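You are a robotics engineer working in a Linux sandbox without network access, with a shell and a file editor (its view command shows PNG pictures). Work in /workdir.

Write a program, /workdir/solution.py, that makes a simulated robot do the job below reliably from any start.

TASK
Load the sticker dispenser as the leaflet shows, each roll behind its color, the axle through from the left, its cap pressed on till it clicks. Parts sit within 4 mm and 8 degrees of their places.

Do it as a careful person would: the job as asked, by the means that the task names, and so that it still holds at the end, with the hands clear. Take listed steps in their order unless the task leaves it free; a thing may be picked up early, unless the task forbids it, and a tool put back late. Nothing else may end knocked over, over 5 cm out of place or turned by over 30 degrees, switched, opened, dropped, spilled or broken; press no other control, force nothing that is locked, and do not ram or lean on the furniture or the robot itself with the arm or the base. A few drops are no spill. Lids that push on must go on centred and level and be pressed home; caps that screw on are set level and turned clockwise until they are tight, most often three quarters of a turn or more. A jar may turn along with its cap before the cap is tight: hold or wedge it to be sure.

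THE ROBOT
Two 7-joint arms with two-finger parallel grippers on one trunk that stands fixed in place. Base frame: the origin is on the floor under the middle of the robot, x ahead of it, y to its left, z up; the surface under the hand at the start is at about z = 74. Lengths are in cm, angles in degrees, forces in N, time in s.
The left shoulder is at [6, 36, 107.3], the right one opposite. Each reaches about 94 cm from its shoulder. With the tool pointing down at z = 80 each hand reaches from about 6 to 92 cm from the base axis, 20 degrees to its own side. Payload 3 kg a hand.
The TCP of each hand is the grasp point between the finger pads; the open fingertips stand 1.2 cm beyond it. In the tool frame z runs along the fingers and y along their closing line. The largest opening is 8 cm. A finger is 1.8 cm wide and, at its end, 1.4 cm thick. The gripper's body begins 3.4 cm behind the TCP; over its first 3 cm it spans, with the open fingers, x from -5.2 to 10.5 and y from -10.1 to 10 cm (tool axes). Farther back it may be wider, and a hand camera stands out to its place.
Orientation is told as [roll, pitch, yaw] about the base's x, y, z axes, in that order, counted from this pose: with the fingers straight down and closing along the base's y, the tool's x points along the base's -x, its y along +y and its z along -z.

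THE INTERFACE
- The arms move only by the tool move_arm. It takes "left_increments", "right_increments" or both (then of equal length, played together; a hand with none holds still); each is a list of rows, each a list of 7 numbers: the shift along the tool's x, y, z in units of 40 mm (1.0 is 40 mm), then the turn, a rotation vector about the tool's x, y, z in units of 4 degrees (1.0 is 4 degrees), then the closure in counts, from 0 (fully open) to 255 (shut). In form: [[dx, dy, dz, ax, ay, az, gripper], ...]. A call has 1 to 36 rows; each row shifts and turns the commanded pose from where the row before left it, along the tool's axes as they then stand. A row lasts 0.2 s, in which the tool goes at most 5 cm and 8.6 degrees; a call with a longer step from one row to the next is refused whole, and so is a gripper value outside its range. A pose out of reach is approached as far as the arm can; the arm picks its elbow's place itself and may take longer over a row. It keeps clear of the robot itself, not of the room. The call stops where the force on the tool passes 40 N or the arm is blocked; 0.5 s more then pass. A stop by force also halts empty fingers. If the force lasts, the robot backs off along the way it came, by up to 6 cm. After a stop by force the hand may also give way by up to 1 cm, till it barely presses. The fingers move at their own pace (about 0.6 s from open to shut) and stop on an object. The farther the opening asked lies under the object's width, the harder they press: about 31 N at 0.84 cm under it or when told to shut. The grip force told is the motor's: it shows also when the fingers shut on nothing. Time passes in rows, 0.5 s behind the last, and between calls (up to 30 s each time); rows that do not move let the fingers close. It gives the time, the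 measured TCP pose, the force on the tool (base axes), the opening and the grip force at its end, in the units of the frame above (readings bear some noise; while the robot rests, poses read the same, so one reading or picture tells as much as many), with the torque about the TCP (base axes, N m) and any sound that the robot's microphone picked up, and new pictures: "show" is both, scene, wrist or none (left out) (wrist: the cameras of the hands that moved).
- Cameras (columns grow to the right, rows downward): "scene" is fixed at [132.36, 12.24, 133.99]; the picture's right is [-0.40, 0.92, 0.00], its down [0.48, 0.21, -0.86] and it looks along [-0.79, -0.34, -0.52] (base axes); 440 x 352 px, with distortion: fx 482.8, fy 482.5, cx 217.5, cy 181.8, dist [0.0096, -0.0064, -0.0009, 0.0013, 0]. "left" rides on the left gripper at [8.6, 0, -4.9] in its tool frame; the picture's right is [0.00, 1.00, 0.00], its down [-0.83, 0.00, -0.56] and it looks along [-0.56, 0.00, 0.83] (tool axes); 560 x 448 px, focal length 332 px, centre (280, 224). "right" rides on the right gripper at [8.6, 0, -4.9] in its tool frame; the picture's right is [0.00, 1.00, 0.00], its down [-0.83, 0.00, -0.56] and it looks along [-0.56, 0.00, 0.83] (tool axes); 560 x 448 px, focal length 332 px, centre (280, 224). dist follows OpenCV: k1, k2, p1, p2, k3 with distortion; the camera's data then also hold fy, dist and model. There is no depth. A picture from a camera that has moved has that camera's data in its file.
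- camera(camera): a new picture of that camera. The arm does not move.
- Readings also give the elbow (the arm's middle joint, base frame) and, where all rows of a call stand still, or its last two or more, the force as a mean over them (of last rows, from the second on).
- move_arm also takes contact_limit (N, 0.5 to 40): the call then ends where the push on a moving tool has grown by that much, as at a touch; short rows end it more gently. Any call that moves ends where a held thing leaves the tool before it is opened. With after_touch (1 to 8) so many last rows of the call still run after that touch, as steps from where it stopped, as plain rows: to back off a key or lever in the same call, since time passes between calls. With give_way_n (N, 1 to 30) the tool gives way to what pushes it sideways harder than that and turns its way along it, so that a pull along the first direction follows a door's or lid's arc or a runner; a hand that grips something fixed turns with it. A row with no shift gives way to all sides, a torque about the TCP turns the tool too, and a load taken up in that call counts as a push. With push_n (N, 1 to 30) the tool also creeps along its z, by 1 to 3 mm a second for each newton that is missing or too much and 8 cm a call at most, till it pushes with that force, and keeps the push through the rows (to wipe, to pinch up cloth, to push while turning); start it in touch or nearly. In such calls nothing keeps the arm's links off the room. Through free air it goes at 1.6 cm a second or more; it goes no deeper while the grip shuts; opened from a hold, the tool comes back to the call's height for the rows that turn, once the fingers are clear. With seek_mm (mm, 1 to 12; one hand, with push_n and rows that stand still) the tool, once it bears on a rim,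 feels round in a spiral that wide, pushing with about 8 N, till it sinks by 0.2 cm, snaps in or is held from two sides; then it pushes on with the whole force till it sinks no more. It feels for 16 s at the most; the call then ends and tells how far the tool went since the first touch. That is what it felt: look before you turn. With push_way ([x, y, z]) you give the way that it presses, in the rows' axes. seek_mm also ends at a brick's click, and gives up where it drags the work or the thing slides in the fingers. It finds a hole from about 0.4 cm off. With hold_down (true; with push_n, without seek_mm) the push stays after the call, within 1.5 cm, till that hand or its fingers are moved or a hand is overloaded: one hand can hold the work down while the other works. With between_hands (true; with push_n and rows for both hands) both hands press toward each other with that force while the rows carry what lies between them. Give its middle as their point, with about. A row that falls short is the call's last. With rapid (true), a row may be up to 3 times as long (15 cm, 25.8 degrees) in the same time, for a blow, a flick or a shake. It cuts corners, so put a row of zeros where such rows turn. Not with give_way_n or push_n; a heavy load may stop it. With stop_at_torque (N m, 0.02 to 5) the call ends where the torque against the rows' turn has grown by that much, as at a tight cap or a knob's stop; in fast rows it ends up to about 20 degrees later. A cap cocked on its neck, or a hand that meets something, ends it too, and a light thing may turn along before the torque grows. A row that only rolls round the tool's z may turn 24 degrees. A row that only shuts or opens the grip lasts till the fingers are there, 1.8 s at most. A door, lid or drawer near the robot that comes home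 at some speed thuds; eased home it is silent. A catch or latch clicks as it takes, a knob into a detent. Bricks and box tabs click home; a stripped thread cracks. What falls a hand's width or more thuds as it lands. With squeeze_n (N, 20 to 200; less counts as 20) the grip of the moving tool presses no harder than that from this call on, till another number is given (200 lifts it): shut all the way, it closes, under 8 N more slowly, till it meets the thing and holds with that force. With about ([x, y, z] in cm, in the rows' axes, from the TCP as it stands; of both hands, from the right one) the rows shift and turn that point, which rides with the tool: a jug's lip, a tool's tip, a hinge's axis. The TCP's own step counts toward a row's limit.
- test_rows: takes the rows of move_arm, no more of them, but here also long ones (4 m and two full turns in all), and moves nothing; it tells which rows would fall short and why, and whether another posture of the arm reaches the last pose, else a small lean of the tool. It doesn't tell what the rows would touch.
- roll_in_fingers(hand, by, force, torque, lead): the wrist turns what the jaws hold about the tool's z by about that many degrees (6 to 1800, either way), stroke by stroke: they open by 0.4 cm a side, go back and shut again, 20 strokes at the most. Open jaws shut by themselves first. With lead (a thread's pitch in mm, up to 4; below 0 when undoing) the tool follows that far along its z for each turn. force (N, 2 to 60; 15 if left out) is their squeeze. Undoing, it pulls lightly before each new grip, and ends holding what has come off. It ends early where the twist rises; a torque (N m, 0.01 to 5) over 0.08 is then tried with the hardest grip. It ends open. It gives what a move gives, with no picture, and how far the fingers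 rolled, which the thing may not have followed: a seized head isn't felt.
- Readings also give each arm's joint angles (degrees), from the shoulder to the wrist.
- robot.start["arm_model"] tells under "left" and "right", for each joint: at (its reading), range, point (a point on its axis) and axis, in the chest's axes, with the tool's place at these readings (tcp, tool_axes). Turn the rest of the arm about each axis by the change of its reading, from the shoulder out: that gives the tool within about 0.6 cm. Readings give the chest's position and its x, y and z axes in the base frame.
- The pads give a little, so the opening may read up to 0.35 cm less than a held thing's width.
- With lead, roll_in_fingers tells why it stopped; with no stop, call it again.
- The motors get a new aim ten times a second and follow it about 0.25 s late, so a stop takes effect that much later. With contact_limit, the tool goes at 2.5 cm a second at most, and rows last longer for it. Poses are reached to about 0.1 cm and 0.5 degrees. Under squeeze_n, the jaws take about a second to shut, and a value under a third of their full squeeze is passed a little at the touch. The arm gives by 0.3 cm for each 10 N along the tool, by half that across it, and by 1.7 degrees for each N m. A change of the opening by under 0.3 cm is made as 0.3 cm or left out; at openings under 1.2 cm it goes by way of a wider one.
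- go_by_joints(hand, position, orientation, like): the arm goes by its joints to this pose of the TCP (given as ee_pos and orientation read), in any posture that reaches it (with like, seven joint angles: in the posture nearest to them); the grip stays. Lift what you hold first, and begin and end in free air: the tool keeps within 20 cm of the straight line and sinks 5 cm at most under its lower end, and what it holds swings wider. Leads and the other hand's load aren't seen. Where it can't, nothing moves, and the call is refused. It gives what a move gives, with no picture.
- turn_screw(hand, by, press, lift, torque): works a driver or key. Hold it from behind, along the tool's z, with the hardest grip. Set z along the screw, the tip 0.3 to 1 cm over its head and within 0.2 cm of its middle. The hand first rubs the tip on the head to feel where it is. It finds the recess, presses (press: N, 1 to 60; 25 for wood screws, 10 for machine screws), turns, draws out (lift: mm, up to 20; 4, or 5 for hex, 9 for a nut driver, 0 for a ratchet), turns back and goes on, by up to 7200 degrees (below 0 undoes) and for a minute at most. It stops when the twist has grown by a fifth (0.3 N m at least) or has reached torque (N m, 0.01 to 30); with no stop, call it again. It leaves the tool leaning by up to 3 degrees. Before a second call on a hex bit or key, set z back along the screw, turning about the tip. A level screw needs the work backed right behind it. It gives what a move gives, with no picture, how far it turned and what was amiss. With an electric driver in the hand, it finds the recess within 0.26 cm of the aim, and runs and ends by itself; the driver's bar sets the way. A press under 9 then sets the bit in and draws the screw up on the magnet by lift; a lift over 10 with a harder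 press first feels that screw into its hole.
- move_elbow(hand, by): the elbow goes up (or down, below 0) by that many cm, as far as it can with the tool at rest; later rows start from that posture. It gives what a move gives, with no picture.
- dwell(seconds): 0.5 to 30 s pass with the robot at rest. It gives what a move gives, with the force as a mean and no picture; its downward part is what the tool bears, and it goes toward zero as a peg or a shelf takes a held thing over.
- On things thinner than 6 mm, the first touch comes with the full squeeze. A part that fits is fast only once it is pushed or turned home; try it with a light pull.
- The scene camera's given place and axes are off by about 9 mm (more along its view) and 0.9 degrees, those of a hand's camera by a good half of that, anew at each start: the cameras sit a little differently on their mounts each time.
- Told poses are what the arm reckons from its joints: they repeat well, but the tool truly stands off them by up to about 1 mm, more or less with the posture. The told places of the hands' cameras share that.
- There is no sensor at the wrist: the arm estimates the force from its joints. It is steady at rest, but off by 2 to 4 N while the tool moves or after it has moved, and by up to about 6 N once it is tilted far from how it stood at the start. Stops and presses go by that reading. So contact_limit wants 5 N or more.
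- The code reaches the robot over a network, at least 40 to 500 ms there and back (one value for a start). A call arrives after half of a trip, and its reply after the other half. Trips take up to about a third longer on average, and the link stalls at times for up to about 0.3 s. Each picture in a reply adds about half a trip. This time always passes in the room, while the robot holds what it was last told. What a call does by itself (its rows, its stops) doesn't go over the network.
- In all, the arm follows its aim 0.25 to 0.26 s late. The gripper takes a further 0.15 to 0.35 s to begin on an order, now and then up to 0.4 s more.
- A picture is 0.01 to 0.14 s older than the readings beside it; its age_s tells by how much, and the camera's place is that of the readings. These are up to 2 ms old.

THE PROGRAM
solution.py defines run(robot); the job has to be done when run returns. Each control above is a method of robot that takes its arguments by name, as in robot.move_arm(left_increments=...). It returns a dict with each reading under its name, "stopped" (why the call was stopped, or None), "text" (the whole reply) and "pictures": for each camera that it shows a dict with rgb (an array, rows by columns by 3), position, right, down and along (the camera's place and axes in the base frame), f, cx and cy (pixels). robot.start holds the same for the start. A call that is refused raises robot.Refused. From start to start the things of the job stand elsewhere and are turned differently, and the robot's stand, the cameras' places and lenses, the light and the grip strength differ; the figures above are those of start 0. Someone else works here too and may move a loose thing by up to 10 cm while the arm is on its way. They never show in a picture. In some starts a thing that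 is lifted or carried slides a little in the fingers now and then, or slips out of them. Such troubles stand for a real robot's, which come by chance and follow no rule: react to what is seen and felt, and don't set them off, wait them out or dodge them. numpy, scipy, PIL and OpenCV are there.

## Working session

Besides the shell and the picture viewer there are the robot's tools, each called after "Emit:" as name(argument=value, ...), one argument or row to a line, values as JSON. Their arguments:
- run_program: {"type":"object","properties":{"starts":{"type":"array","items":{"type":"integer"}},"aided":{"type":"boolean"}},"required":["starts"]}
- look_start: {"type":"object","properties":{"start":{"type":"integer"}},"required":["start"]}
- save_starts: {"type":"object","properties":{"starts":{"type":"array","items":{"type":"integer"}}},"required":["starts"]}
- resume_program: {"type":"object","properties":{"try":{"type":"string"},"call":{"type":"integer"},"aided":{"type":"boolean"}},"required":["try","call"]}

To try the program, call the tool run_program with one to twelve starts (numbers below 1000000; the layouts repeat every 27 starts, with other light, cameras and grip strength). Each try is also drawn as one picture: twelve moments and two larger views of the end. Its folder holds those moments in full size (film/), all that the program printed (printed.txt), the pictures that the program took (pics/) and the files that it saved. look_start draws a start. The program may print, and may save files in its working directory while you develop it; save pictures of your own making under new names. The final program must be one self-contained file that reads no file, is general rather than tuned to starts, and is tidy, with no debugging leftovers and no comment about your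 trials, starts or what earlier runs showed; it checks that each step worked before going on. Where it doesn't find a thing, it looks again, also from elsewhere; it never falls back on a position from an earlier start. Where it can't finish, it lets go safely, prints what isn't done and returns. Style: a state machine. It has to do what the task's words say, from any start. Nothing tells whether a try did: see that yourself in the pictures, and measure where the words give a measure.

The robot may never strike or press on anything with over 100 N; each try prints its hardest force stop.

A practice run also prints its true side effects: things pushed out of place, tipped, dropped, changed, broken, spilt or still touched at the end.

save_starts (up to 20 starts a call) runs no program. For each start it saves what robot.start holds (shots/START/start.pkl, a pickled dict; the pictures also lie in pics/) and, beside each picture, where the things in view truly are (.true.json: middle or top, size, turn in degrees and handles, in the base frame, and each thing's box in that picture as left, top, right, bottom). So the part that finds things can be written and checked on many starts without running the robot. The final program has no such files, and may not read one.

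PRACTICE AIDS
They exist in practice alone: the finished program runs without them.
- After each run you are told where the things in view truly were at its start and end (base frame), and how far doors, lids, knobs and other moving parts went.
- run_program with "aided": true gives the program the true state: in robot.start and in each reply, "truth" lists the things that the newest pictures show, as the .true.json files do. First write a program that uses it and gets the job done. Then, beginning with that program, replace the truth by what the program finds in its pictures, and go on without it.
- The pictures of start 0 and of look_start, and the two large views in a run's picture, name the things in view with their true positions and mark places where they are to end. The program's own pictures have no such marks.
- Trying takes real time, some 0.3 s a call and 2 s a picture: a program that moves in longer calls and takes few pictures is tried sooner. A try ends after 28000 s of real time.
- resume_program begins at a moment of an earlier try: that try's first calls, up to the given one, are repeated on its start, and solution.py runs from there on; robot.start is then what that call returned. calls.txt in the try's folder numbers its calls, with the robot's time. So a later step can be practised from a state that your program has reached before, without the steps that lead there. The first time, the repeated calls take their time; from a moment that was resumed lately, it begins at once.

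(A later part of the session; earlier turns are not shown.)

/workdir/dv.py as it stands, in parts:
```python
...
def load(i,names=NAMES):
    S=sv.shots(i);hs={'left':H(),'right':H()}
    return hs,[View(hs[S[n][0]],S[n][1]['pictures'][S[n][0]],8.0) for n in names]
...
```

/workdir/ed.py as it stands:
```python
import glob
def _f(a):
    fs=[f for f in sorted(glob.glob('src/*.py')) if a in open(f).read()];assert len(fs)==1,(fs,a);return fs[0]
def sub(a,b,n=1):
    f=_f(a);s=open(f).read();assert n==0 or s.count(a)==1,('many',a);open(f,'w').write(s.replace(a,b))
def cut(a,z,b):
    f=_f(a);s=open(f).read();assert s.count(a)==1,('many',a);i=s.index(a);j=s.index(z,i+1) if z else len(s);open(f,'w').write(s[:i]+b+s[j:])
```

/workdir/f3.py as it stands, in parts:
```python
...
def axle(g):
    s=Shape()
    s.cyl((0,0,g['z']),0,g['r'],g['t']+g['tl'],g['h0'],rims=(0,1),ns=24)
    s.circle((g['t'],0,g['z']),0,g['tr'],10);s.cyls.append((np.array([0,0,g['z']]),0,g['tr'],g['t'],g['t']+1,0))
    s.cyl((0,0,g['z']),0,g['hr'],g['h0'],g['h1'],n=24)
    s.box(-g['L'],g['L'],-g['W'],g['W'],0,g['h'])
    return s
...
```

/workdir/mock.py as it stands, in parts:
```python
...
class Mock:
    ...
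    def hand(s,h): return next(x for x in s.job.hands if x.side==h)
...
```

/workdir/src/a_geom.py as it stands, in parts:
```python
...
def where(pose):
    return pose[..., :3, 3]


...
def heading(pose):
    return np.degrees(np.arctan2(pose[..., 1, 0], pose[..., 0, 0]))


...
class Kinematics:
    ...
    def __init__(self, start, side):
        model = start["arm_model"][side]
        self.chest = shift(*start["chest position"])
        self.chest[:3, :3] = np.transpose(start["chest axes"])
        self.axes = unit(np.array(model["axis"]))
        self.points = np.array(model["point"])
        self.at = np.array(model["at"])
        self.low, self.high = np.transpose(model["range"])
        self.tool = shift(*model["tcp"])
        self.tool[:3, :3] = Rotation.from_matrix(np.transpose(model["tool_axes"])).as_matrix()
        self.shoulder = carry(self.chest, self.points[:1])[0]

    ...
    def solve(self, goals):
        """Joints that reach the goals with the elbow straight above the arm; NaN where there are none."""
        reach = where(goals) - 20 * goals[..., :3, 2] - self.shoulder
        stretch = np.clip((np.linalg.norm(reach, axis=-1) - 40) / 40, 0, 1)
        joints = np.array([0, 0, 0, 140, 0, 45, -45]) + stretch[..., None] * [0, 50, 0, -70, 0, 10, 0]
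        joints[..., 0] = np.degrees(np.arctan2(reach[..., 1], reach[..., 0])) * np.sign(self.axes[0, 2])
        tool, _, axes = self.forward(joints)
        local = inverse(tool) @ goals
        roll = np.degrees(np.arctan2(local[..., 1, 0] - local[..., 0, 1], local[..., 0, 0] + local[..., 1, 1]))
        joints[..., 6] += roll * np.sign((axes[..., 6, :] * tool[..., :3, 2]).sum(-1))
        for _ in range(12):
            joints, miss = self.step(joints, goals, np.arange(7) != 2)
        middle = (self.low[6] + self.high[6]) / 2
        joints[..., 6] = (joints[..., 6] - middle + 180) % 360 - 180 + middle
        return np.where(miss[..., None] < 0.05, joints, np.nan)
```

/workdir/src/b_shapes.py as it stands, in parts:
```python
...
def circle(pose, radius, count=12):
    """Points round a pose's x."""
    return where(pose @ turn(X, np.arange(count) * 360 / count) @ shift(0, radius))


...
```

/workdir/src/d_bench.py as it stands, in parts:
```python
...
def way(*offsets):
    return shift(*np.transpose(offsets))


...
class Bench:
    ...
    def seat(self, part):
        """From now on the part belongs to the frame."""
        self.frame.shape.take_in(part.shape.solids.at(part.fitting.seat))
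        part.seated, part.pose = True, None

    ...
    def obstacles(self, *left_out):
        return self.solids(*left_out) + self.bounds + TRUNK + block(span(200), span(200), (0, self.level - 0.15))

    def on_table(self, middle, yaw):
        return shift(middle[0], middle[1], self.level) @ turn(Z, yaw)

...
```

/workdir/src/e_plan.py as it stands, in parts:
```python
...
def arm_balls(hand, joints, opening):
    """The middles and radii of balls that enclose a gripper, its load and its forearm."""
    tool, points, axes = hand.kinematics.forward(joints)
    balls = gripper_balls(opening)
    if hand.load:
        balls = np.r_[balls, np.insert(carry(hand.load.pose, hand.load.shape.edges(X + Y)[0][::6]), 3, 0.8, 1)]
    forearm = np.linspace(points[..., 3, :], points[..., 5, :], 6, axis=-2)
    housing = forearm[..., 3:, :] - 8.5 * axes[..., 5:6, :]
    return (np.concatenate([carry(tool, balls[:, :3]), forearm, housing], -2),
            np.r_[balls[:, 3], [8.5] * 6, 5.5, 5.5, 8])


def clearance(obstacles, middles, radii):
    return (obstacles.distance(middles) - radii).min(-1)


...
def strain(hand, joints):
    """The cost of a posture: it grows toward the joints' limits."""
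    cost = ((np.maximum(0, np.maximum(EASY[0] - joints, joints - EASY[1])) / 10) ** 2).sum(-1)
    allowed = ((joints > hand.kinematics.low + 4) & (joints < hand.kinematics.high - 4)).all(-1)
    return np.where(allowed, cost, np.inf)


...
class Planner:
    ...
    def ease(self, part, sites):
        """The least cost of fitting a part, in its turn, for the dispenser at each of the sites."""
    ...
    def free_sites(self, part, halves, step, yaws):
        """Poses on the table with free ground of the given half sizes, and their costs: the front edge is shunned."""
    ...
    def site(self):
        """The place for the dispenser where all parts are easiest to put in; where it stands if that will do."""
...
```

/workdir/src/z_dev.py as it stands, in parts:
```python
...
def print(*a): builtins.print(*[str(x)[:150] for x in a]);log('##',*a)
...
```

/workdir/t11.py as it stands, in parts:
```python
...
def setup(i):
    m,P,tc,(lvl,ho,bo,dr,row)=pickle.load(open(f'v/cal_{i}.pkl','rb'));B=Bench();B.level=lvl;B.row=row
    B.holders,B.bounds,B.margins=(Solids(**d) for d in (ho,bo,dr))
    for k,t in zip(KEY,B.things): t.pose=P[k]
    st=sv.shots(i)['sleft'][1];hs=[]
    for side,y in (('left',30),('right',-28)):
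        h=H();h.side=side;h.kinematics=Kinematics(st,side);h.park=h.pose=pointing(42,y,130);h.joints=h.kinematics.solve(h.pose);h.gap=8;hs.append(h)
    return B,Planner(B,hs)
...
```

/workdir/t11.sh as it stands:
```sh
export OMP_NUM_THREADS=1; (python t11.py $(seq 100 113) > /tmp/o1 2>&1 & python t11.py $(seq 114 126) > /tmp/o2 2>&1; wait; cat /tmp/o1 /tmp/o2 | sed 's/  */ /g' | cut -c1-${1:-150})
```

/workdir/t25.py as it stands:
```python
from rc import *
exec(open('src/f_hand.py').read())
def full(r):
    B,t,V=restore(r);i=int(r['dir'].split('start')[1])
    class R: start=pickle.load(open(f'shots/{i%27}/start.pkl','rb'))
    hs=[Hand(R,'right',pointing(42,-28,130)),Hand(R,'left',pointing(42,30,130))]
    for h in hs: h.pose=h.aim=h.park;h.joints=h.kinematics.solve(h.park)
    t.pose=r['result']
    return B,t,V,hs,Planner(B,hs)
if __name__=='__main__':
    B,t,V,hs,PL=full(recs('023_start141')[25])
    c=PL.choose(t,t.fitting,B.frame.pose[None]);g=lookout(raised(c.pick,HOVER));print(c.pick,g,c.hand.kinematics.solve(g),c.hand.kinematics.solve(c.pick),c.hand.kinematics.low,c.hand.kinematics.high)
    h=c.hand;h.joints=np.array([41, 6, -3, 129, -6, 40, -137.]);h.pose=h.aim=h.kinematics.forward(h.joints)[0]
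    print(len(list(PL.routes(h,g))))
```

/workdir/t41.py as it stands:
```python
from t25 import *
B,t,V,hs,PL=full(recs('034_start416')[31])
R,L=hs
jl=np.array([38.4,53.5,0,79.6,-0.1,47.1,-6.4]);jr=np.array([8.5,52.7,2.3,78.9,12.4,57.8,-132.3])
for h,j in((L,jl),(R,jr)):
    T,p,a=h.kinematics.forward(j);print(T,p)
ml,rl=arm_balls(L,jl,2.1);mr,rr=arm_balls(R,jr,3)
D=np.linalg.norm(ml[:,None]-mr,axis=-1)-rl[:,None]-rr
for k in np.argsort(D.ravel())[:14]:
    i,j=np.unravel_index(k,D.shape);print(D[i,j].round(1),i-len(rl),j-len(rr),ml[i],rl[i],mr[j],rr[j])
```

View /workdir/runs/035_start416/film.png

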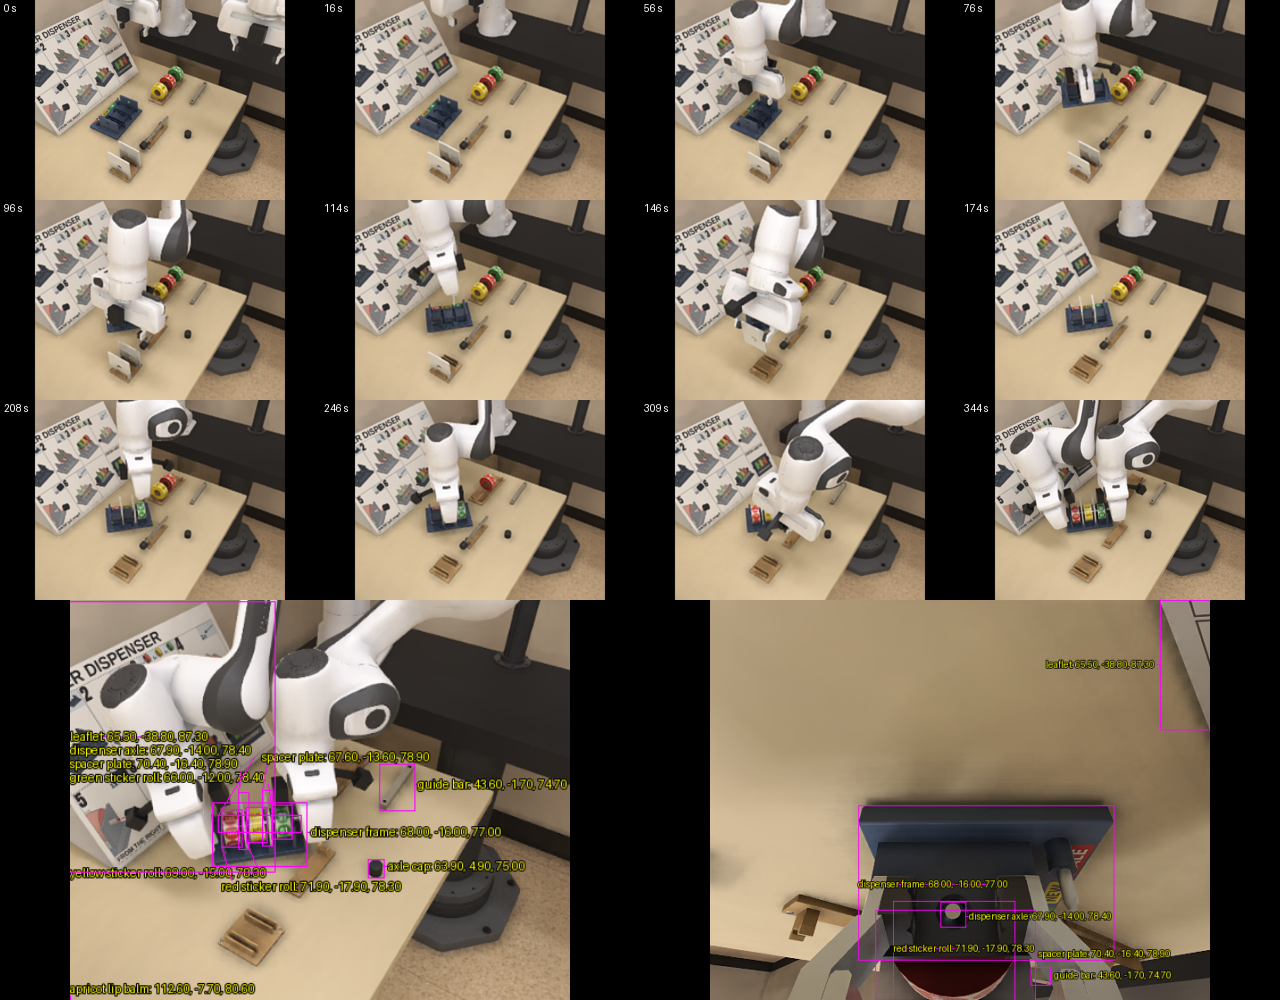

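```bash
cd /workdir && cat >> t41.py <<'E'
print(mr[-9:],ml[-9:]);print(R.kinematics.axes,L.kinematics.axes,R.kinematics.low,L.kinematics.low)
import json
im=cv2.imread('runs/035_start416/film/11_344s.png');print(im.shape)
c=pickle.load(open('shots/11/start.pkl','rb'))['pictures']['scene'];s=3*im.shape[1]/440/ (im.shape[1]/440)
im=cv2.resize(im,(1320,1056),interpolation=cv2.INTER_CUBIC)
for m,r,col in((ml,rl,(0,0,255)),(mr,rr,(255,0,0))):
    for p,q in zip(m[r>5],r[r>5]):
        d=p-c['position'];z=d@c['along'];cv2.circle(im,(int(3*(c['cx']+c['f']*(d@c['right'])/z)),int(3*(c['cy']+c['f']*(d@c['down'])/z))),int(3*c['f']*q/z),col,1)
cv2.imwrite('v/a.png',im[:800,:1100])
E
python t41.py | tail -36
```

```text
5.9 -1 -7 [ 50.86 -10.39  99.24] 8.0 [ 49.19 -28.61 112.18] 8.5
6.3 -15 -5 [63.02 -9.19 92.52] 5.8 [ 62.63 -26.02 104.45] 8.5
6.7 -15 -12 [63.02 -9.19 92.52] 5.8 [ 72.88 -19.09  86.08] 2.9
6.8 -4 -5 [56.15 -3.73 99.25] 8.5 [ 62.63 -26.02 104.45] 8.5
6.9 -1 -4 [ 50.86 -10.39  99.24] 8.0 [ 69.35 -24.73 100.59] 8.5
[[ 35.76 -31.21 119.9 ]
 [ 42.47 -29.91 116.04]
 [ 49.19 -28.61 112.18]
 [ 55.91 -27.32 108.31]
 [ 62.63 -26.02 104.45]
 [ 69.35 -24.73 100.59]
 [ 56.13 -35.66 106.68]
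 [ 62.85 -34.36 102.82]
 [ 69.57 -33.06  98.96]] [[ 29.76  17.19 119.47]
 [ 35.04  13.   115.43]
 [ 40.31   8.82 111.38]
 [ 45.59   4.63 107.34]
 [ 50.87   0.45 103.3 ]
 [ 56.15  -3.73  99.25]
 [ 40.3   -2.02 107.33]
 [ 45.58  -6.2  103.29]
 [ 50.86 -10.39  99.24]]
[[ 0.    0.    1.  ]
 [-0.04  1.    0.  ]
 [-0.36 -0.01  0.93]
 [-0.05  1.   -0.  ]
 [ 0.83  0.04 -0.55]
 [-0.05  1.   -0.  ]
 [ 0.   -0.   -1.  ]] [[ 0.    0.   -1.  ]
 [ 0.22  0.98  0.  ]
 [-0.04  0.01 -1.  ]
 [ 0.3   0.95 -0.  ]
 [-0.75  0.24  0.62]
 [ 0.3   0.95  0.  ]
 [ 0.   -0.    1.  ]] [-164.  -99. -164.    6. -164.  -33. -209.] [-164.  -99. -164.    6. -164.  -33. -209.]
(400, 640, 3)
```

View /workdir/v/a.png

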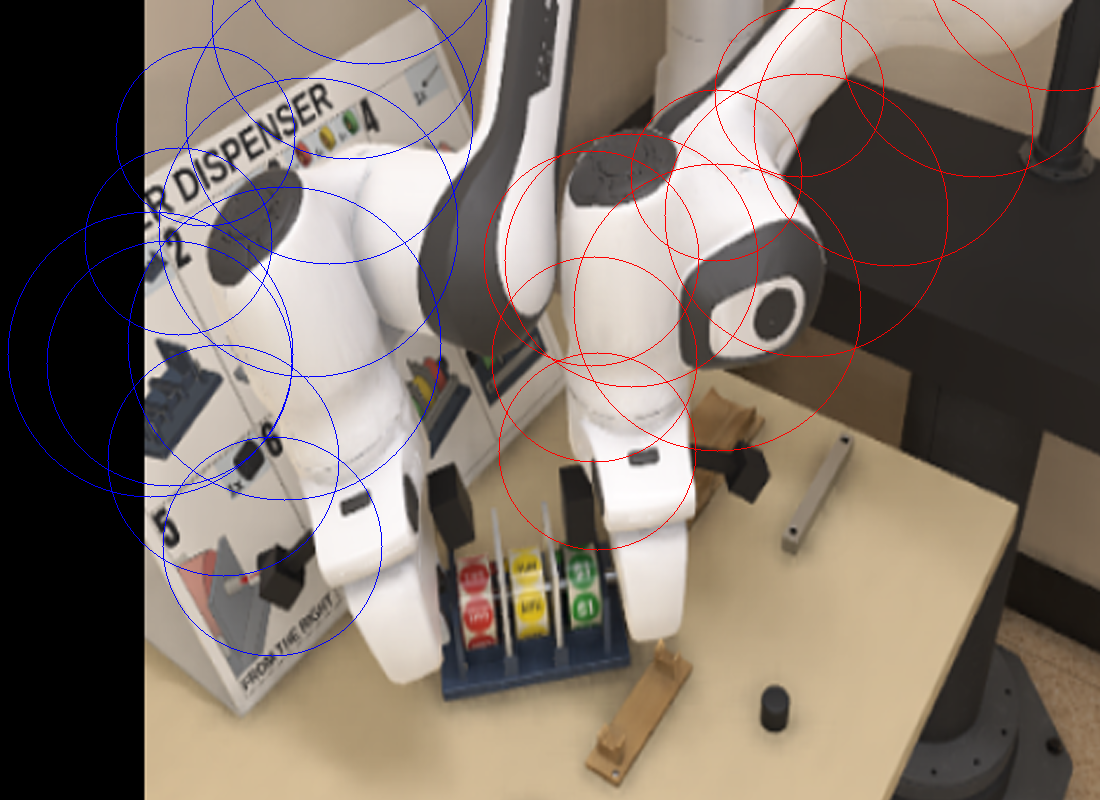

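```bash
cd /workdir && cp -r src old/src_ctx9 && cat > q.py <<'E'
from ed import *
sub("    housing = forearm[..., 3:, :] - 8.5 * axes[..., 5:6, :]\n","    housing = forearm[..., 3:, :] + 8.5 * hand.kinematics.mirror * axes[..., 5:6, :]\n")
sub(" * np.sign(self.axes[0, 2])\n"," * self.mirror\n")
sub("""        self.points = np.array(model["point"])
""","""        self.mirror = np.sign(self.axes[0, 2])
        self.points = np.array(model["point"])
""")
E
python q.py; python t42.py; python t41.py | sed -n 23,30p
```

```text
77
WW [('153', 'I', 3.4), ('152', 'I', 6.2), ('422', 'T', 6.5), ('152', 'P', 8.7), ('422', 'P', 8.8), ('179', 'P', 9.0)]
WF [('158', 'I', -0.1), ('420', 'T', 0.3), ('150', 'I', 0.4), ('401', 'I', 0.7), ('151', 'P', 0.8), ('419', 'T', 0.9)]
WH [('152', 'I', -4.9), ('422', 'T', -4.8), ('179', 'P', -2.4), ('422', 'P', -2.4), ('152', 'P', -2.4), ('158', 'I', -1.8)]
FW [('153', 'I', 6.6), ('153', 'P', 7.7), ('180', 'P', 7.9), ('155', 'I', 8.8), ('400', 'I', 10.2), ('157', 'I', 10.5)]
FF [('155', 'I', 1.6), ('157', 'I', 2.1), ('400', 'I', 2.2), ('409', 'I', 4.8), ('154', 'I', 5.1), ('410', 'I', 5.2)]
FH [('155', 'I', -5.5), ('400', 'I', -3.1), ('409', 'I', -2.7), ('157', 'I', -2.4), ('154', 'I', -2.0), ('417', 'T', -1.5)]
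HW [('153', 'I', 3.0), ('180', 'P', 3.6), ('153', 'P', 4.1), ('409', 'I', 4.8), ('405', 'I', 7.5), ('403', 'I', 7.5)]
HF [('409', 'I', 0.7), ('157', 'I', 1.2), ('405', 'P', 1.7), ('405', 'I', 1.8), ('153', 'I', 2.2), ('154', 'P', 2.2)]
HH [('409', 'I', -7.2), ('157', 'I', -6.2), ('405', 'I', -5.9), ('182', 'I', -4.8), ('400', 'I', -4.8), ('403', 'I', -4.7)]
-2.7 -13 -2 [ 63.04  -9.22 104.52] 5.8 [ 62.4  -17.68 106.08] 5.5
-0.3 -15 -1 [63.02 -9.19 92.52] 5.8 [ 69.12 -16.39 102.22] 8.0
0.1 -14 -2 [63.03 -9.21 98.52] 5.8 [ 62.4  -17.68 106.08] 5.5
1.0 -1 -3 [ 50.86 -10.39  99.24] 8.0 [ 55.69 -18.98 109.95] 5.5
1.8 -1 -2 [ 50.86 -10.39  99.24] 8.0 [ 62.4  -17.68 106.08] 5.5
1.9 -4 -1 [56.15 -3.73 99.25] 8.5 [ 69.12 -16.39 102.22] 8.0
2.1 -13 -3 [ 63.04  -9.22 104.52] 5.8 [ 55.69 -18.98 109.95] 5.5
2.5 -13 -5 [ 63.04  -9.22 104.52] 5.8 [ 62.63 -26.02 104.45] 8.5
```

```bash
cd /workdir && cat > q.py <<'E'
from ed import *
sub("[8.5] * 6, 5.5, 5.5, 8])","8.5, 8.5, 8.5, 6.5, 5, 6.5, 5.5, 4.8, 6.2])")
E
python q.py; python t42.py; python t41.py | sed -n 21,24p; sh t11.sh 170
```

```text
77
WW [('153', 'I', 3.4), ('152', 'I', 6.2), ('422', 'T', 6.5), ('152', 'P', 8.7), ('422', 'P', 8.8), ('179', 'P', 9.0)]
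WF [('158', 'I', 0.6), ('150', 'I', 1.8), ('420', 'T', 2.0), ('401', 'I', 2.0), ('156', 'P', 2.2), ('419', 'T', 2.3)]
WH [('152', 'I', -3.1), ('422', 'T', -3.0), ('158', 'I', -1.8), ('401', 'I', -1.2), ('415', 'P', -1.0), ('149', 'I', -0.7)]
FW [('153', 'I', 8.6), ('153', 'P', 9.7), ('180', 'P', 9.9), ('155', 'I', 10.8), ('400', 'I', 12.2), ('157', 'I', 12.5)]
FF [('155', 'I', 5.6), ('157', 'I', 6.1), ('400', 'I', 6.2), ('409', 'I', 8.8), ('154', 'I', 9.1), ('410', 'I', 9.2)]
FH [('155', 'I', -1.7), ('400', 'I', 0.7), ('409', 'I', 1.1), ('157', 'I', 1.4), ('154', 'I', 1.8), ('417', 'T', 2.3)]
HW [('153', 'I', 4.8), ('180', 'P', 5.4), ('153', 'P', 5.9), ('409', 'I', 6.6), ('405', 'I', 9.3), ('403', 'I', 9.3)]
HF [('409', 'I', 4.5), ('157', 'I', 5.0), ('405', 'P', 5.5), ('405', 'I', 5.6), ('153', 'I', 6.0), ('154', 'P', 6.0)]
HH [('409', 'I', -3.6), ('157', 'I', -2.6), ('405', 'I', -2.3), ('182', 'I', -1.2), ('400', 'I', -1.2), ('403', 'I', -1.1)]
-2.3 -13 -1 [ 63.04  -9.22 104.52] 5.8 [ 69.12 -16.39 102.22] 6.2
-2.0 -13 -2 [ 63.04  -9.22 104.52] 5.8 [ 62.4  -17.68 106.08] 4.8
-1.9 -14 -1 [63.03 -9.21 98.52] 5.8 [ 69.12 -16.39 102.22] 6.2
0.8 -14 -2 [63.03 -9.21 98.52] 5.8 [ 62.4  -17.68 106.08] 4.8
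100 11+2s 8.8 [ 66 -19] -7 -> [42 -2] -90 r9:2.0 r4:0.0 r4:0.0 l0:0.1 l0:0.2 l0:0.0 l3:1.7 Tl[ 54 -18] r1:0.9 l0:0.2
101 12+2s 6.5 [ 55 -28] 31 -> [ 42 -10] -90 l0:1.0 r4:0.0 r4:0.0 l0:0.0 l0:0.1 l0:0.0 l3:1.4 Tr[ 57 -30] r0:0.7 l0:0.1
102 9+2s 6.7 [ 58 -20] 75 -> [ 58 -20] -30 r0:0.1 r0:0.0 r0:0.0 l0:0.0 l0:0.0 l1:0.7 l0:1.1 Tl[51 0] r1:1.6 r0:0.2
103 7+2s 12.7 [ 60 -24] 93 -> [38 -6] 105 r0:1.2 r0:0.0 r0:0.0 l1:0.1 l1:0.0 l1:0.3 r3:2.5 Tr[ 60 -21] l2:1.8 r0:0.1
104 9+2s 9.9 [ 62 -20] -153 -> [38 0] -105 r3:0.1 r4:0.0 r4:0.0 l0:0.0 l0:0.0 l0:0.1 l3:1.6 Tr[ 60 -18] r1:2.1 r3:0.2
105 11+2s 4.1 [ 56 -27] 87 -> [ 52 -24] -15 r0:0.6 r0:0.0 r0:0.0 l1:0.0 l1:0.0 l1:0.0 l0:0.8 Tr[36 -9] r0:0.5 r0:0.2
106 11+2s 3.6 [ 63 -20] -162 -> [46 0] 0 r3:0.0 r0:0.0 r0:0.0 l0:0.0 r0:0.0 l0:0.0 r1:0.6 Tr[ 63 -21] l0:0.6 l0:0.3
107 5+2s 7.1 [81 5] -16 -> [60 2] -90 l1:1.0 l0:0.0 l0:0.0 r1:0.0 r1:0.0 r1:0.0 l3:1.2 Tr[ 69 -12] r0:0.6 r3:0.2
108 11+2s 6.6 [ 56 -26] 179 -> [44 -4] 0 r3:0.2 r0:0.0 r0:0.0 l1:0.0 l1:0.0 l0:0.0 r1:1.0 Tr[ 57 -24] r0:0.6 r1:1.6
109 13+2s 4.8 [ 61 -15] -8 -> [ 60 -18] -15 r0:0.0 r0:0.0 r0:0.1 l0:0.0 r1:0.0 l0:0.0 l1:1.1 Tl[45 0] r0:0.9 l0:0.2
110 10+2s 4.6 [ 60 -23] -7 -> [ 52 -22] -15 r3:0.0 r0:0.0 r0:0.0 l0:0.0 l0:0.0 l1:0.0 l0:0.6 Tl[42 -3] r0:0.6 r3:1.1
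111 11+2s 6.7 [ 63 -25] -168 -> [46 0] 0 r3:0.0 r0:0.0 r0:0.0 l0:0.0 l0:0.0 l1:0.0 r1:0.9 Tr[ 57 -24] l0:0.7 r0:0.2
112 9+2s 8.9 [ 55 -35] -20 -> [ 46 -12] 105 r0:0.4 r0:0.0 r0:0.0 l1:0.0 l1:0.7 l1:0.1 r3:1.3 Tr[ 60 -12] l2:0.8 r1:1.5
113 10+2s 8.3 [ 62 -21] -113 -> [46 2] 0 r3:0.0 r0:0.0 r1:0.8 l0:0.0 r0:0.0 l0:0.0 r1:1.5 Tr[ 66 -21] l0:0.6 l1:1.3
114 12+2s 6.8 [ 63 -24] 26 -> [42 -6] -90 r6:0.8 r4:0.0 r4:0.0 l0:0.0 l0:0.0 l0:0.0 l3:1.5 Tr[ 63 -24] r0:0.6 l0:0.2
115 11+2s 4.4 [ 54 -23] 175 -> [ 54 -22] 165 r0:0.0 r4:0.0 r4:0.0 l1:0.1 l0:0.0 l0:0.0 r1:0.9 Tl[39 -6] l1:0.6 r0:0.2
116 10+2s 3.0 [ 56 -16] -92 -> [ 58 -18] -15 r3:0.0 r0:0.0 r0:0.0 l1:0.0 l0:0.0 l1:0.0 l1:0.7 Tl[36 -3] r0:0.6 l3:0.1
117 9+2s 6.5 [ 75 -26] -92 -> [48 -2] 0 r3:0.0 r0:0.0 r0:0.0 l0:0.0 l1:0.0 l0:0.0 r1:0.7 Tr[ 60 -27] r0:0.6 r2:1.6
118 9+2s 4.7 [ 65 -10] 101 -> [ 58 -14] -15 l3:0.0 l0:0.0 r0:0.0 l0:0.0 r0:0.0 l0:0.0 l1:1.2 Tl[36 3] r0:0.7 r0:0.2
119 6+2s 64.6 [ 70 -18] 4 -> [ 68 -16] -45 r0:0.0 r1:0.8 r3:1.4 l0:0.0 r1:0.0 r0:0.0 l3:6.4 Tl[60 6] r1:0.7 r0:0.1
120 10+2s 8.6 [ 78 -20] -13 -> [46 -2] -90 r9:1.0 r5:0.8 r4:0.0 l0:0.0 r1:0.0 l0:0.0 l3:1.3 Tr[ 63 -21] r1:0.7 l1:1.3
121 13+2s 2.6 [ 58 -15] -2 -> [ 54 -14] 0 r0:0.0 r0:0.0 r0:0.0 l1:0.0 l1:0.0 l0:0.0 l1:0.5 Tl[39 3] r0:0.5 l0:0.2
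122 11+2s 4.5 [ 60 -22] 15 -> [ 56 -18] 165 r0:0.0 r0:0.0 r4:0.0 l0:0.0 l0:0.0 l0:0.0 r1:1.3 Tl[45 0] l1:0.5 l0:0.2
123 12+2s 3.6 [ 58 -23] -110 -> [ 52 -24] -15 r3:0.1 r0:0.0 r0:0.0 l0:0.0 l1:0.0 l0:0.0 l0:0.6 Tr[36 -3] r0:0.7 l0:0.2
124 14+2s 3.3 [ 63 -17] -65 -> [ 58 -20] -15 r0:0.0 r0:0.0 r0:0.0 l0:0.0 l0:0.0 l1:0.0 l1:0.9 Tl[42 0] r1:0.5 l3:0.3
125 7+2s 11.3 [78 -5] 43 -> [46 -6] -60 r0:0.0 l0:0.0 l0:0.0 r1:0.1 r1:0.0 r1:0.1 l3:2.6 Tr[75 -6] r0:1.7 l0:0.2
126 8+2s 10.8 [ 69 -12] -143 -> [42 6] 90 r9:1.0 l5:0.8 l3:1.4 l1:0.0 r0:0.0 r0:0.1 r3:1.9 Tl[ 69 -12] l0:0.6 l3:0.2
```

```bash
cd /workdir && grep -E "PLANNED (axle|cap)" runs/033_start409/log.txt runs/034_start422/log.txt runs/025_start152/log.txt | cut -c1-130; grep -A9 "^BACK_UP" runs/033_start409/log.txt | tail -10 | cut -c1-130; ls runs/033_start409/film runs/034_start422/film | tr '\n' ' '; grep -B1 -E "^(RELEASE)" runs/034_start422/log.txt | grep mo | cut -c1-60 | tail -4;
```

```text
runs/033_start409/log.txt:PLANNED axle right  0 [ 67.88 -21.4   76.31] -> [ 45.81 -12.03  73.99] 90 0s
runs/033_start409/log.txt:PLANNED cap right turn[0] 0 [ 55.18 -10.91  75.7 ] -> [ 57. -30.  74.] 150 0s
runs/033_start409/log.txt:PLANNED cap left  0 [ 56.68 -29.41  75.65] -> [ 46.   -11.83  73.99] 90 0s
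runs/034_start422/log.txt:PLANNED axle left  3 [74.68  7.75 76.31] -> [46.   -8.17 73.99] -60 0s
runs/034_start422/log.txt:PLANNED cap left turn[0] 0 [55.2  -2.75 75.7 ] -> [75. -6. 74.] 180 1s
runs/034_start422/log.txt:PLANNED cap right  0 [74.33 -5.94 75.65] -> [46.08 -8.2  73.99] -59 0s
runs/025_start152/log.txt:PLANNED axle left  3 [74.79  7.91 76.38] -> [45.99 -6.05 74.06] -59 0s
runs/025_start152/log.txt:PLANNED cap left turn[0] 0 [55.21 -2.74 75.77] -> [57.   -3.   74.07] 30 0s
runs/025_start152/log.txt:PLANNED cap right  0 [57.39 -2.63 75.72] -> [46.54 -6.83 74.06] -59 0s
BACK_UP
  293 mo l 467.3 [44.51, -1.96, 85.89] F [0.3, 0.8, -0.5] g 2.06   
  294 mo r 468.9 [41.98, -28.0, 130.01] F [-0.2, -0.1, -1.2] g 0.0   
  295 go r 471.4 [44.32, -22.81, 87.33] F [1.8, 0.1, -0.7] g 0.0 [12, 2, -3, 153, 70, 43, 39]  
  297 mo r 476.9 [44.38, -22.71, 78.47] F [2.6, -0.2, -1.0] g 0.0   
  298 mo r 478.4 [44.35, -21.26, 78.51] F [0.2, -1.7, -0.9] g 0.0   
INSERT
  299 mo l 481.8 [44.55, -1.93, 79.02] F [-2.3, 0.6, -1.3] g 2.06   
  300 mo l 482.6 [44.53, -1.94, 78.92] F [-2.3, 0.5, -1.9] g 2.06   
  301 mo l 484.2 [44.47, -4.22, 78.88] F [-2.4, 3.1, -0.4] g 2.06   
runs/033_start409/film: 00_0s.png 01_27s.png 02_58s.png 03_84s.png 04_107s.png 05_136s.png 06_186s.png 07_232s.png 08_291s.png 09_363s.png 10_454s.png 11_553s.png  runs/034_start422/film: 00_0s.png 01_24s.png 02_59s.png 03_81s.png 04_111s.png 05_140s.png 06_165s.png 07_203s.png 08_257s.png 09_321s.png 10_377s.png 11_458s.png   156 mo l 251.6 [49.26, -10.96, 79.44] F [0.0, 1.0, 0.0] g 
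  193 mo l 313.1 [43.6, -1.19, 78.38] F [-0.6, 2.5, -0.3] g 
  218 mo l 353.7 [74.9, -5.99, 75.85] F [1.9, 2.5, 1.2] g 2.
  255 mo r 411.3 [51.03, -13.78, 79.03] F [4.6, -10.5, 0.9] 
```

```bash
cd /workdir && python - <<'E'
import cv2,numpy as np
ims=[cv2.imread(f)[:,70:570] for f in ('runs/034_start422/film/09_321s.png','runs/034_start422/film/07_203s.png','runs/033_start409/film/09_363s.png','runs/033_start409/film/10_454s.png')]
cv2.imwrite('v/a.png',np.vstack([np.hstack(ims[:2]),np.hstack(ims[2:])]))
E
grep -A12 "^BACK_UP" runs/034_start422/log.txt | head -13 | cut -c1-130; grep -B3 "^BACK_UP" runs/034_start422/log.txt | head -3 | cut -c1-130;grep -B8 "^BACK_UP" runs/034_start422/log.txt | grep " go " | cut -c1-130
```

```text
BACK_UP
  175 mo l 280.3 [35.7, 12.12, 85.41] F [2.4, -0.2, -2.0] g 2.1   
  176 mo r 281.8 [42.0, -28.0, 130.04] F [0.4, -1.9, -0.4] g 3.04   
  177 go r 285.7 [51.79, -15.04, 87.92] F [0.5, -2.1, 1.1] g 3.04 [19, 12, 3, 134, 23, 38, -118]  
  179 mo r 291.1 [51.77, -15.13, 79.05] F [0.3, -1.4, 0.5] g 3.04   
  180 mo r 292.3 [51.03, -13.77, 79.04] F [-0.3, -2.8, 0.1] g 3.04   
THREAD
  181 mo l 295.9 [35.71, 12.14, 78.36] F [-0.1, 1.1, -0.7] g 2.1   
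  182 mo l 296.8 [35.71, 12.16, 78.45] F [-0.2, 1.5, -0.9] g 2.1   
  183 mo l 303.7 [43.4, -0.88, 78.37] F [0.7, 1.3, -0.3] g 2.1   
  184 mo l 304.7 [43.39, -0.88, 78.37] F [-0.3, 0.7, 0.3] g 3.39   
  185 mo l 305.6 [43.39, -0.86, 78.41] F [0.2, 0.7, 0.5] g 3.39   
  186 mo l 306.7 [43.39, -0.86, 78.4] F [0.6, 0.8, 0.7] g 2.1   
HELD 28 carr axle 0.00 err [ 0.15 -0.28 -0.23] yaw -1.8 tilt -0.1/90
TRACK 29 carr frame  0.39 moved [ 0.06  0.06 -0.  ] [0.  0.  0.5] err [ 0.15 -0.12 -0.01] yaw 0.5 tilt -0.0/0 
  174 mo l 278.3 [43.54, -1.22, 88.46] F [0.6, 0.4, -2.0] g 2.1   
  171 go l 275.9 [43.53, -1.12, 88.42] F [0.6, 0.3, -1.8] g 2.1 [45, 14, 0, 132, 0, 34, -16]  
  236 go r 385.6 [52.43, -16.16, 85.92] F [0.6, -2.0, 0.7] g 2.06 [17, 15, 3, 134, 24, 36, -120]  
```

View /workdir/v/a.png

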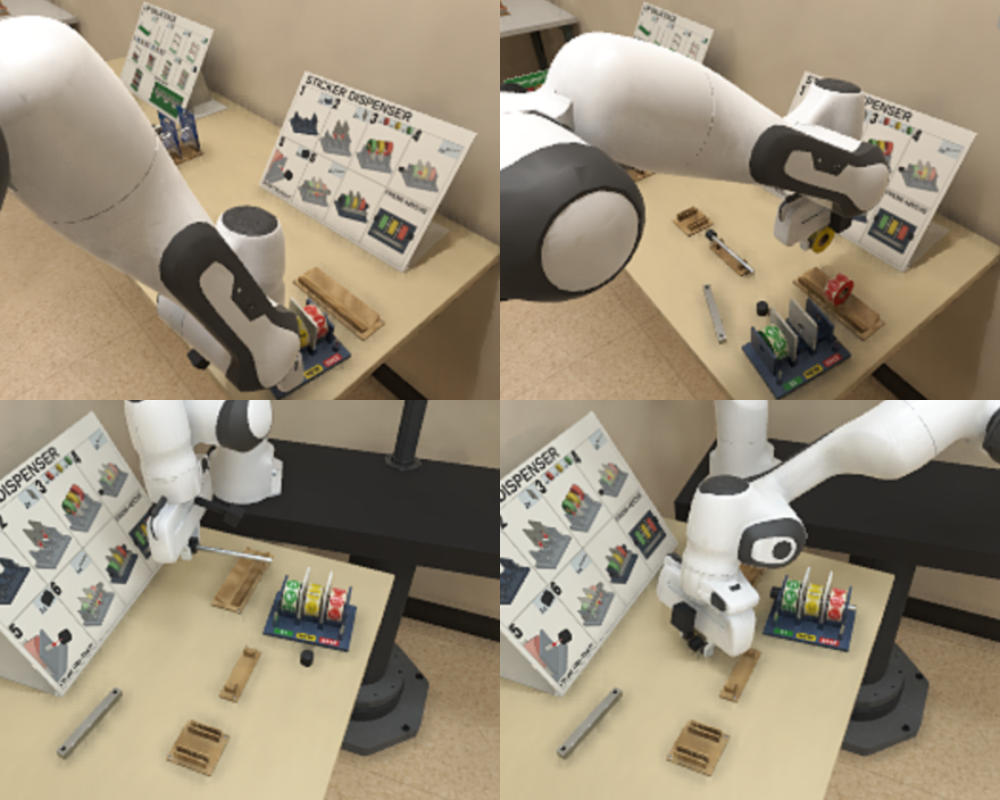

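```bash
cd /workdir && cat > q.py <<'E'
from ed import *
sub("8.5, 8.5, 8.5, 6.5, 5, 6.5, 5.5, 4.8, 6.2])","8.5, 8.5, 8.5, 6.5, 5, 7, 5.5, 4.2, 5.6])")
E
python q.py; cat > t43.py <<'E'
from t11 import *
B,PL=setup(int(sys.argv[1]))
s,c=PL.free_sites(B.frame,(7.5,5.5),2,15);print(len(s))
a=PL.ease(B.axle,s);k=PL.ease(B.cap,s);f=PL.ease(B.frame,s)
for i in np.argsort(c+a+k+f)[:12]: print(where(s[i])[:2],round(heading(s[i])),c[i].round(1),a[i].round(1),k[i].round(1),f[i].round(1))
print(collections.Counter(tuple(where(x)[:2].astype(int).tolist()) for x in s))
print(where(PL.site()),PL.cost)
for t in B.things: print(t.name,where(t.pose),round(heading(t.pose)))
E
python t43.py 119
```

```text
490
[ 70. -16.] -45 0.7 5.7 0.7 0.0
[ 68. -16.] -45 0.8 6.4 0.7 0.0
[ 78. -18.] -30 0.1 inf inf 1.0
[ 78. -18.] -15 0.0 inf inf 1.0
[ 78. -16.] 0 0.2 inf inf 0.0
[ 78. -16.] 60 0.7 inf inf 0.0
[ 78. -16.] 75 0.7 inf inf 0.0
[ 78. -16.] 120 0.5 inf 2.1 0.0
[ 78. -16.] 135 0.4 inf inf 0.5
[ 78. -16.] 150 0.4 inf inf 0.6
[ 78. -18.] -150 0.7 inf inf 0.0
[ 78. -18.] -135 0.5 inf inf 0.0
Counter({(68, -18): 24, (68, -16): 24, (70, -18): 24, (70, -16): 24, (72, -18): 24, (72, -16): 24, (74, -18): 24, (74, -16): 24, (76, -18): 24, (78, -18): 24, (76, -16): 20, (66, -18): 18, (66, -16): 16, (76, -20): 16, (78, -20): 16, (70, -20): 14, (72, -20): 14, (74, -20): 14, (78, -16): 14, (64, -18): 10, (68, -20): 10, (66, -20): 8, (68, -14): 8, (70, -14): 8, (72, -14): 8, (74, -14): 8, (66, -14): 6, (64, -16): 4, (76, -14): 4, (48, 6): 2, (52, 6): 2, (64, -20): 2, (64, -14): 2, (66, -22): 2, (66, -12): 2, (68, -22): 2, (68, -12): 2, (70, -22): 2, (70, -12): 2, (72, -22): 2, (72, -12): 2, (74, -22): 2, (74, 6): 2, (76, -22): 2, (78, -22): 2, (78, -14): 2})
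[ 68.   -16.    73.87] 64.52475261993547
frame [ 70.81 -18.83  73.7 ] 4
leaflet [ 65.67 -29.7   73.72] 179
green roll [ 41.62 -13.02  77.63] -179
yellow roll [ 53.62 -12.73  77.6 ] 1
red roll [ 47.65 -12.92  77.57] 1
left plate [82.32 -4.19 78.18] -178
right plate [86.84 -4.07 78.15] 1
axle [69.56 -3.65 75.92] -179
cap [63.97  4.87 74.76] 150
guide bar [43.63 -1.68 74.73] -177
```

```bash
cd /workdir && cat > t43.py <<'E'
from t11 import *
B,PL=setup(int(sys.argv[1]))
s,c=PL.free_sites(B.frame,(7.5,5.5),1,5);print(len(s))
a=np.concatenate([PL.ease(B.axle,x) for x in np.array_split(s,10)]);ok=np.isfinite(a);s,c,a=s[ok],c[ok],a[ok];k=PL.ease(B.cap,s);f=PL.ease(B.frame,s);print(len(s))
for i in np.argsort(c+a+k+f)[:25]: print(where(s[i])[:2],round(heading(s[i])),c[i].round(1),a[i].round(1),k[i].round(1),f[i].round(1))
built=B.in_order[:6];ob=B.obstacles(B.axle,*built);pl=B.axle.fitting
for site in (B.on_table((70,-16),-45),B.on_table((70,-16),-30),B.on_table((70,-16),135)):
  print(heading(site))
  for h in PL.hands:
    for n,g in enumerate(pl.grasps):
        P=site@pl.way@pl.seat@g.pose;j=h.kinematics.solve(P);print(h.side[0],n,strain(h,j).round(1),clearance(ob,*arm_balls(h,np.nan_to_num(j),3.4)).round(1),j[:,6].round(),end='; ')
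    print()
    for n,w in enumerate(pl.backing.ways):
        j=h.kinematics.solve(site@w);print('B',n,strain(h,j).max().round(1),clearance(ob,*arm_balls(h,np.nan_to_num(j),3)).min().round(1),end='; ')
    print()
E
python t43.py 119 | sed 's/  */ /g'
```

```text
5934
24
[56. 5.] 95 3.0 1.2 0.8 0.0
[56. 3.] 120 2.7 1.2 1.3 0.1
[56. 2.] 125 2.4 2.0 1.0 0.4
[ 68. -16.] -50 0.8 4.6 0.7 0.0
[ 67. -16.] -50 1.0 4.6 0.7 0.0
[ 69. -16.] -55 0.8 4.8 0.7 0.0
[ 70. -16.] -55 0.8 4.8 0.7 0.0
[ 68. -16.] -55 0.8 4.8 0.7 0.0
[ 67. -16.] -55 0.8 4.9 0.7 0.0
[ 69. -16.] -50 0.8 4.9 0.7 0.0
[ 68. -16.] -40 0.7 5.1 0.7 0.0
[ 69. -16.] -40 0.7 5.8 0.7 0.0
[ 70. -16.] -45 0.7 5.7 0.7 0.0
[ 68. -16.] -45 0.8 6.4 0.7 0.0
[ 68. -17.] -45 0.5 6.7 0.7 0.0
[ 71. -16.] -55 0.8 6.8 0.7 0.0
[55. 3.] -40 2.7 5.9 2.4 0.0
[53. 5.] -15 2.8 7.2 1.2 0.0
[55. 3.] 140 2.7 24.0 1.7 0.6
[57. 3.] 90 2.2 1.2 inf 0.0
[56. 2.] -55 2.4 4.9 inf 0.0
[56. 5.] -85 3.0 4.4 inf 0.1
[57. 3.] -90 2.2 4.4 inf 0.6
[56. 3.] -60 2.7 4.8 inf 0.0
-45.0
l 0 [0.1 0.6 0.9 0.2] [11.8 8.8 2.5 2.9] [-189. -193. -194. -189.]; l 1 [0.4 3.6 inf 0.6] [11.8 8.7 2.6 3. ] [-192. -202. -215. -193.]; l 2 [0.1 0.2 0.2 0.1] [11.9 8.8 2.5 2.9] [-188. -190. -190. -188.]; l 3 [0. 0. 0. 0.] [11.9 8.8 2.5 2.9] [-8. -9. -9. -8.]; 
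B 0 inf 15.4; B 1 inf 15.4; B 2 inf 15.4; B 3 inf 15.4; B 4 inf 15.4; B 5 inf 15.4; 
r 0 [0. 0. 0. 0.] [11.8 8.8 2.5 2.9] [-101. -85. -82. -97.]; r 1 [0. 0. 0. 0.] [11.8 8.7 2.6 3. ] [-88. -72. -68. -82.]; r 2 [0. 0. 0. 0.] [11.9 8.8 2.5 2.9] [-110. -96. -96. -110.]; r 3 [0. 0. 0. 0.] [11.9 8.8 2.5 2.9] [69. 82. 82. 69.]; 
B 0 0.2 0.0; B 1 0.0 2.1; B 2 0.0 2.7; B 3 0.0 4.0; B 4 0.0 4.0; B 5 inf 4.6; 
-29.999999999999996
l 0 [0. 0. 0. 0.] [12.1 8.6 1.8 3.2] [-169. -165. -163. -169.]; l 1 [0. 0.6 1.9 0. ] [12. 8.5 1.8 3.1] [-166. -154. -139. -164.]; l 2 [0. 0. 0. 0.] [12.1 8.7 1.8 3.3] [-171. -168. -168. -171.]; l 3 [0. 0. 0. 0.] [12.1 8.7 1.8 3.3] [ 9. 11. 11. 9.]; 
B 0 inf 15.4; B 1 inf 15.4; B 2 inf 15.4; B 3 inf 15.4; B 4 inf 15.4; B 5 inf 15.4; 
r 0 [0. 0. 0. 0.] [12.1 8.6 1.8 3.2] [-116. -98. -93. -112.]; r 1 [0. 0. 0. 0.] [12. 8.5 1.8 3.1] [-102. -81. -72. -92.]; r 2 [0. 0. 0. 0.] [12.1 8.7 1.8 3.3] [-126. -113. -112. -126.]; r 3 [0. 0. 0. 0.] [12.1 8.7 1.8 3.3] [53. 66. 66. 53.]; 
B 0 inf 4.6; B 1 0.0 3.7; B 2 0.7 3.5; B 3 0.0 4.1; B 4 0.0 4.1; B 5 inf 4.6; 
135.0
l 0 [inf inf inf inf] [15.4 15.4 15.4 15.4] [nan nan nan nan]; l 1 [inf inf inf inf] [15.4 15.4 15.4 15.4] [nan nan nan nan]; l 2 [inf inf inf inf] [15.4 15.4 15.4 15.4] [nan nan nan nan]; l 3 [inf inf inf inf] [15.4 15.4 15.4 15.4] [nan nan nan nan]; 
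B 0 2.7 2.5; B 1 0.0 3.7; B 2 0.5 3.5; B 3 0.0 4.1; B 4 0.0 4.1; B 5 4.8 3.0; 
r 0 [ 0. inf inf 0.] [7.3 4.6 4.6 2.3] [50. nan nan 49.]; r 1 [ 0. inf inf 0.] [6.8 4.6 4.6 1.8] [46. nan nan 44.]; r 2 [0. 0. 0.1 0. ] [ 7.7 -1.3 -3. 2.7] [56. 47. 47. 55.]; r 3 [0. 0. 0. 0.] [ 7.8 -1.3 -3. 2.8] [-124. -133. -133. -124.]; 
B 0 inf 2.5; B 1 0.0 3.7; B 2 0.0 3.5; B 3 0.0 4.1; B 4 0.0 4.1; B 5 0.0 3.0; 
```

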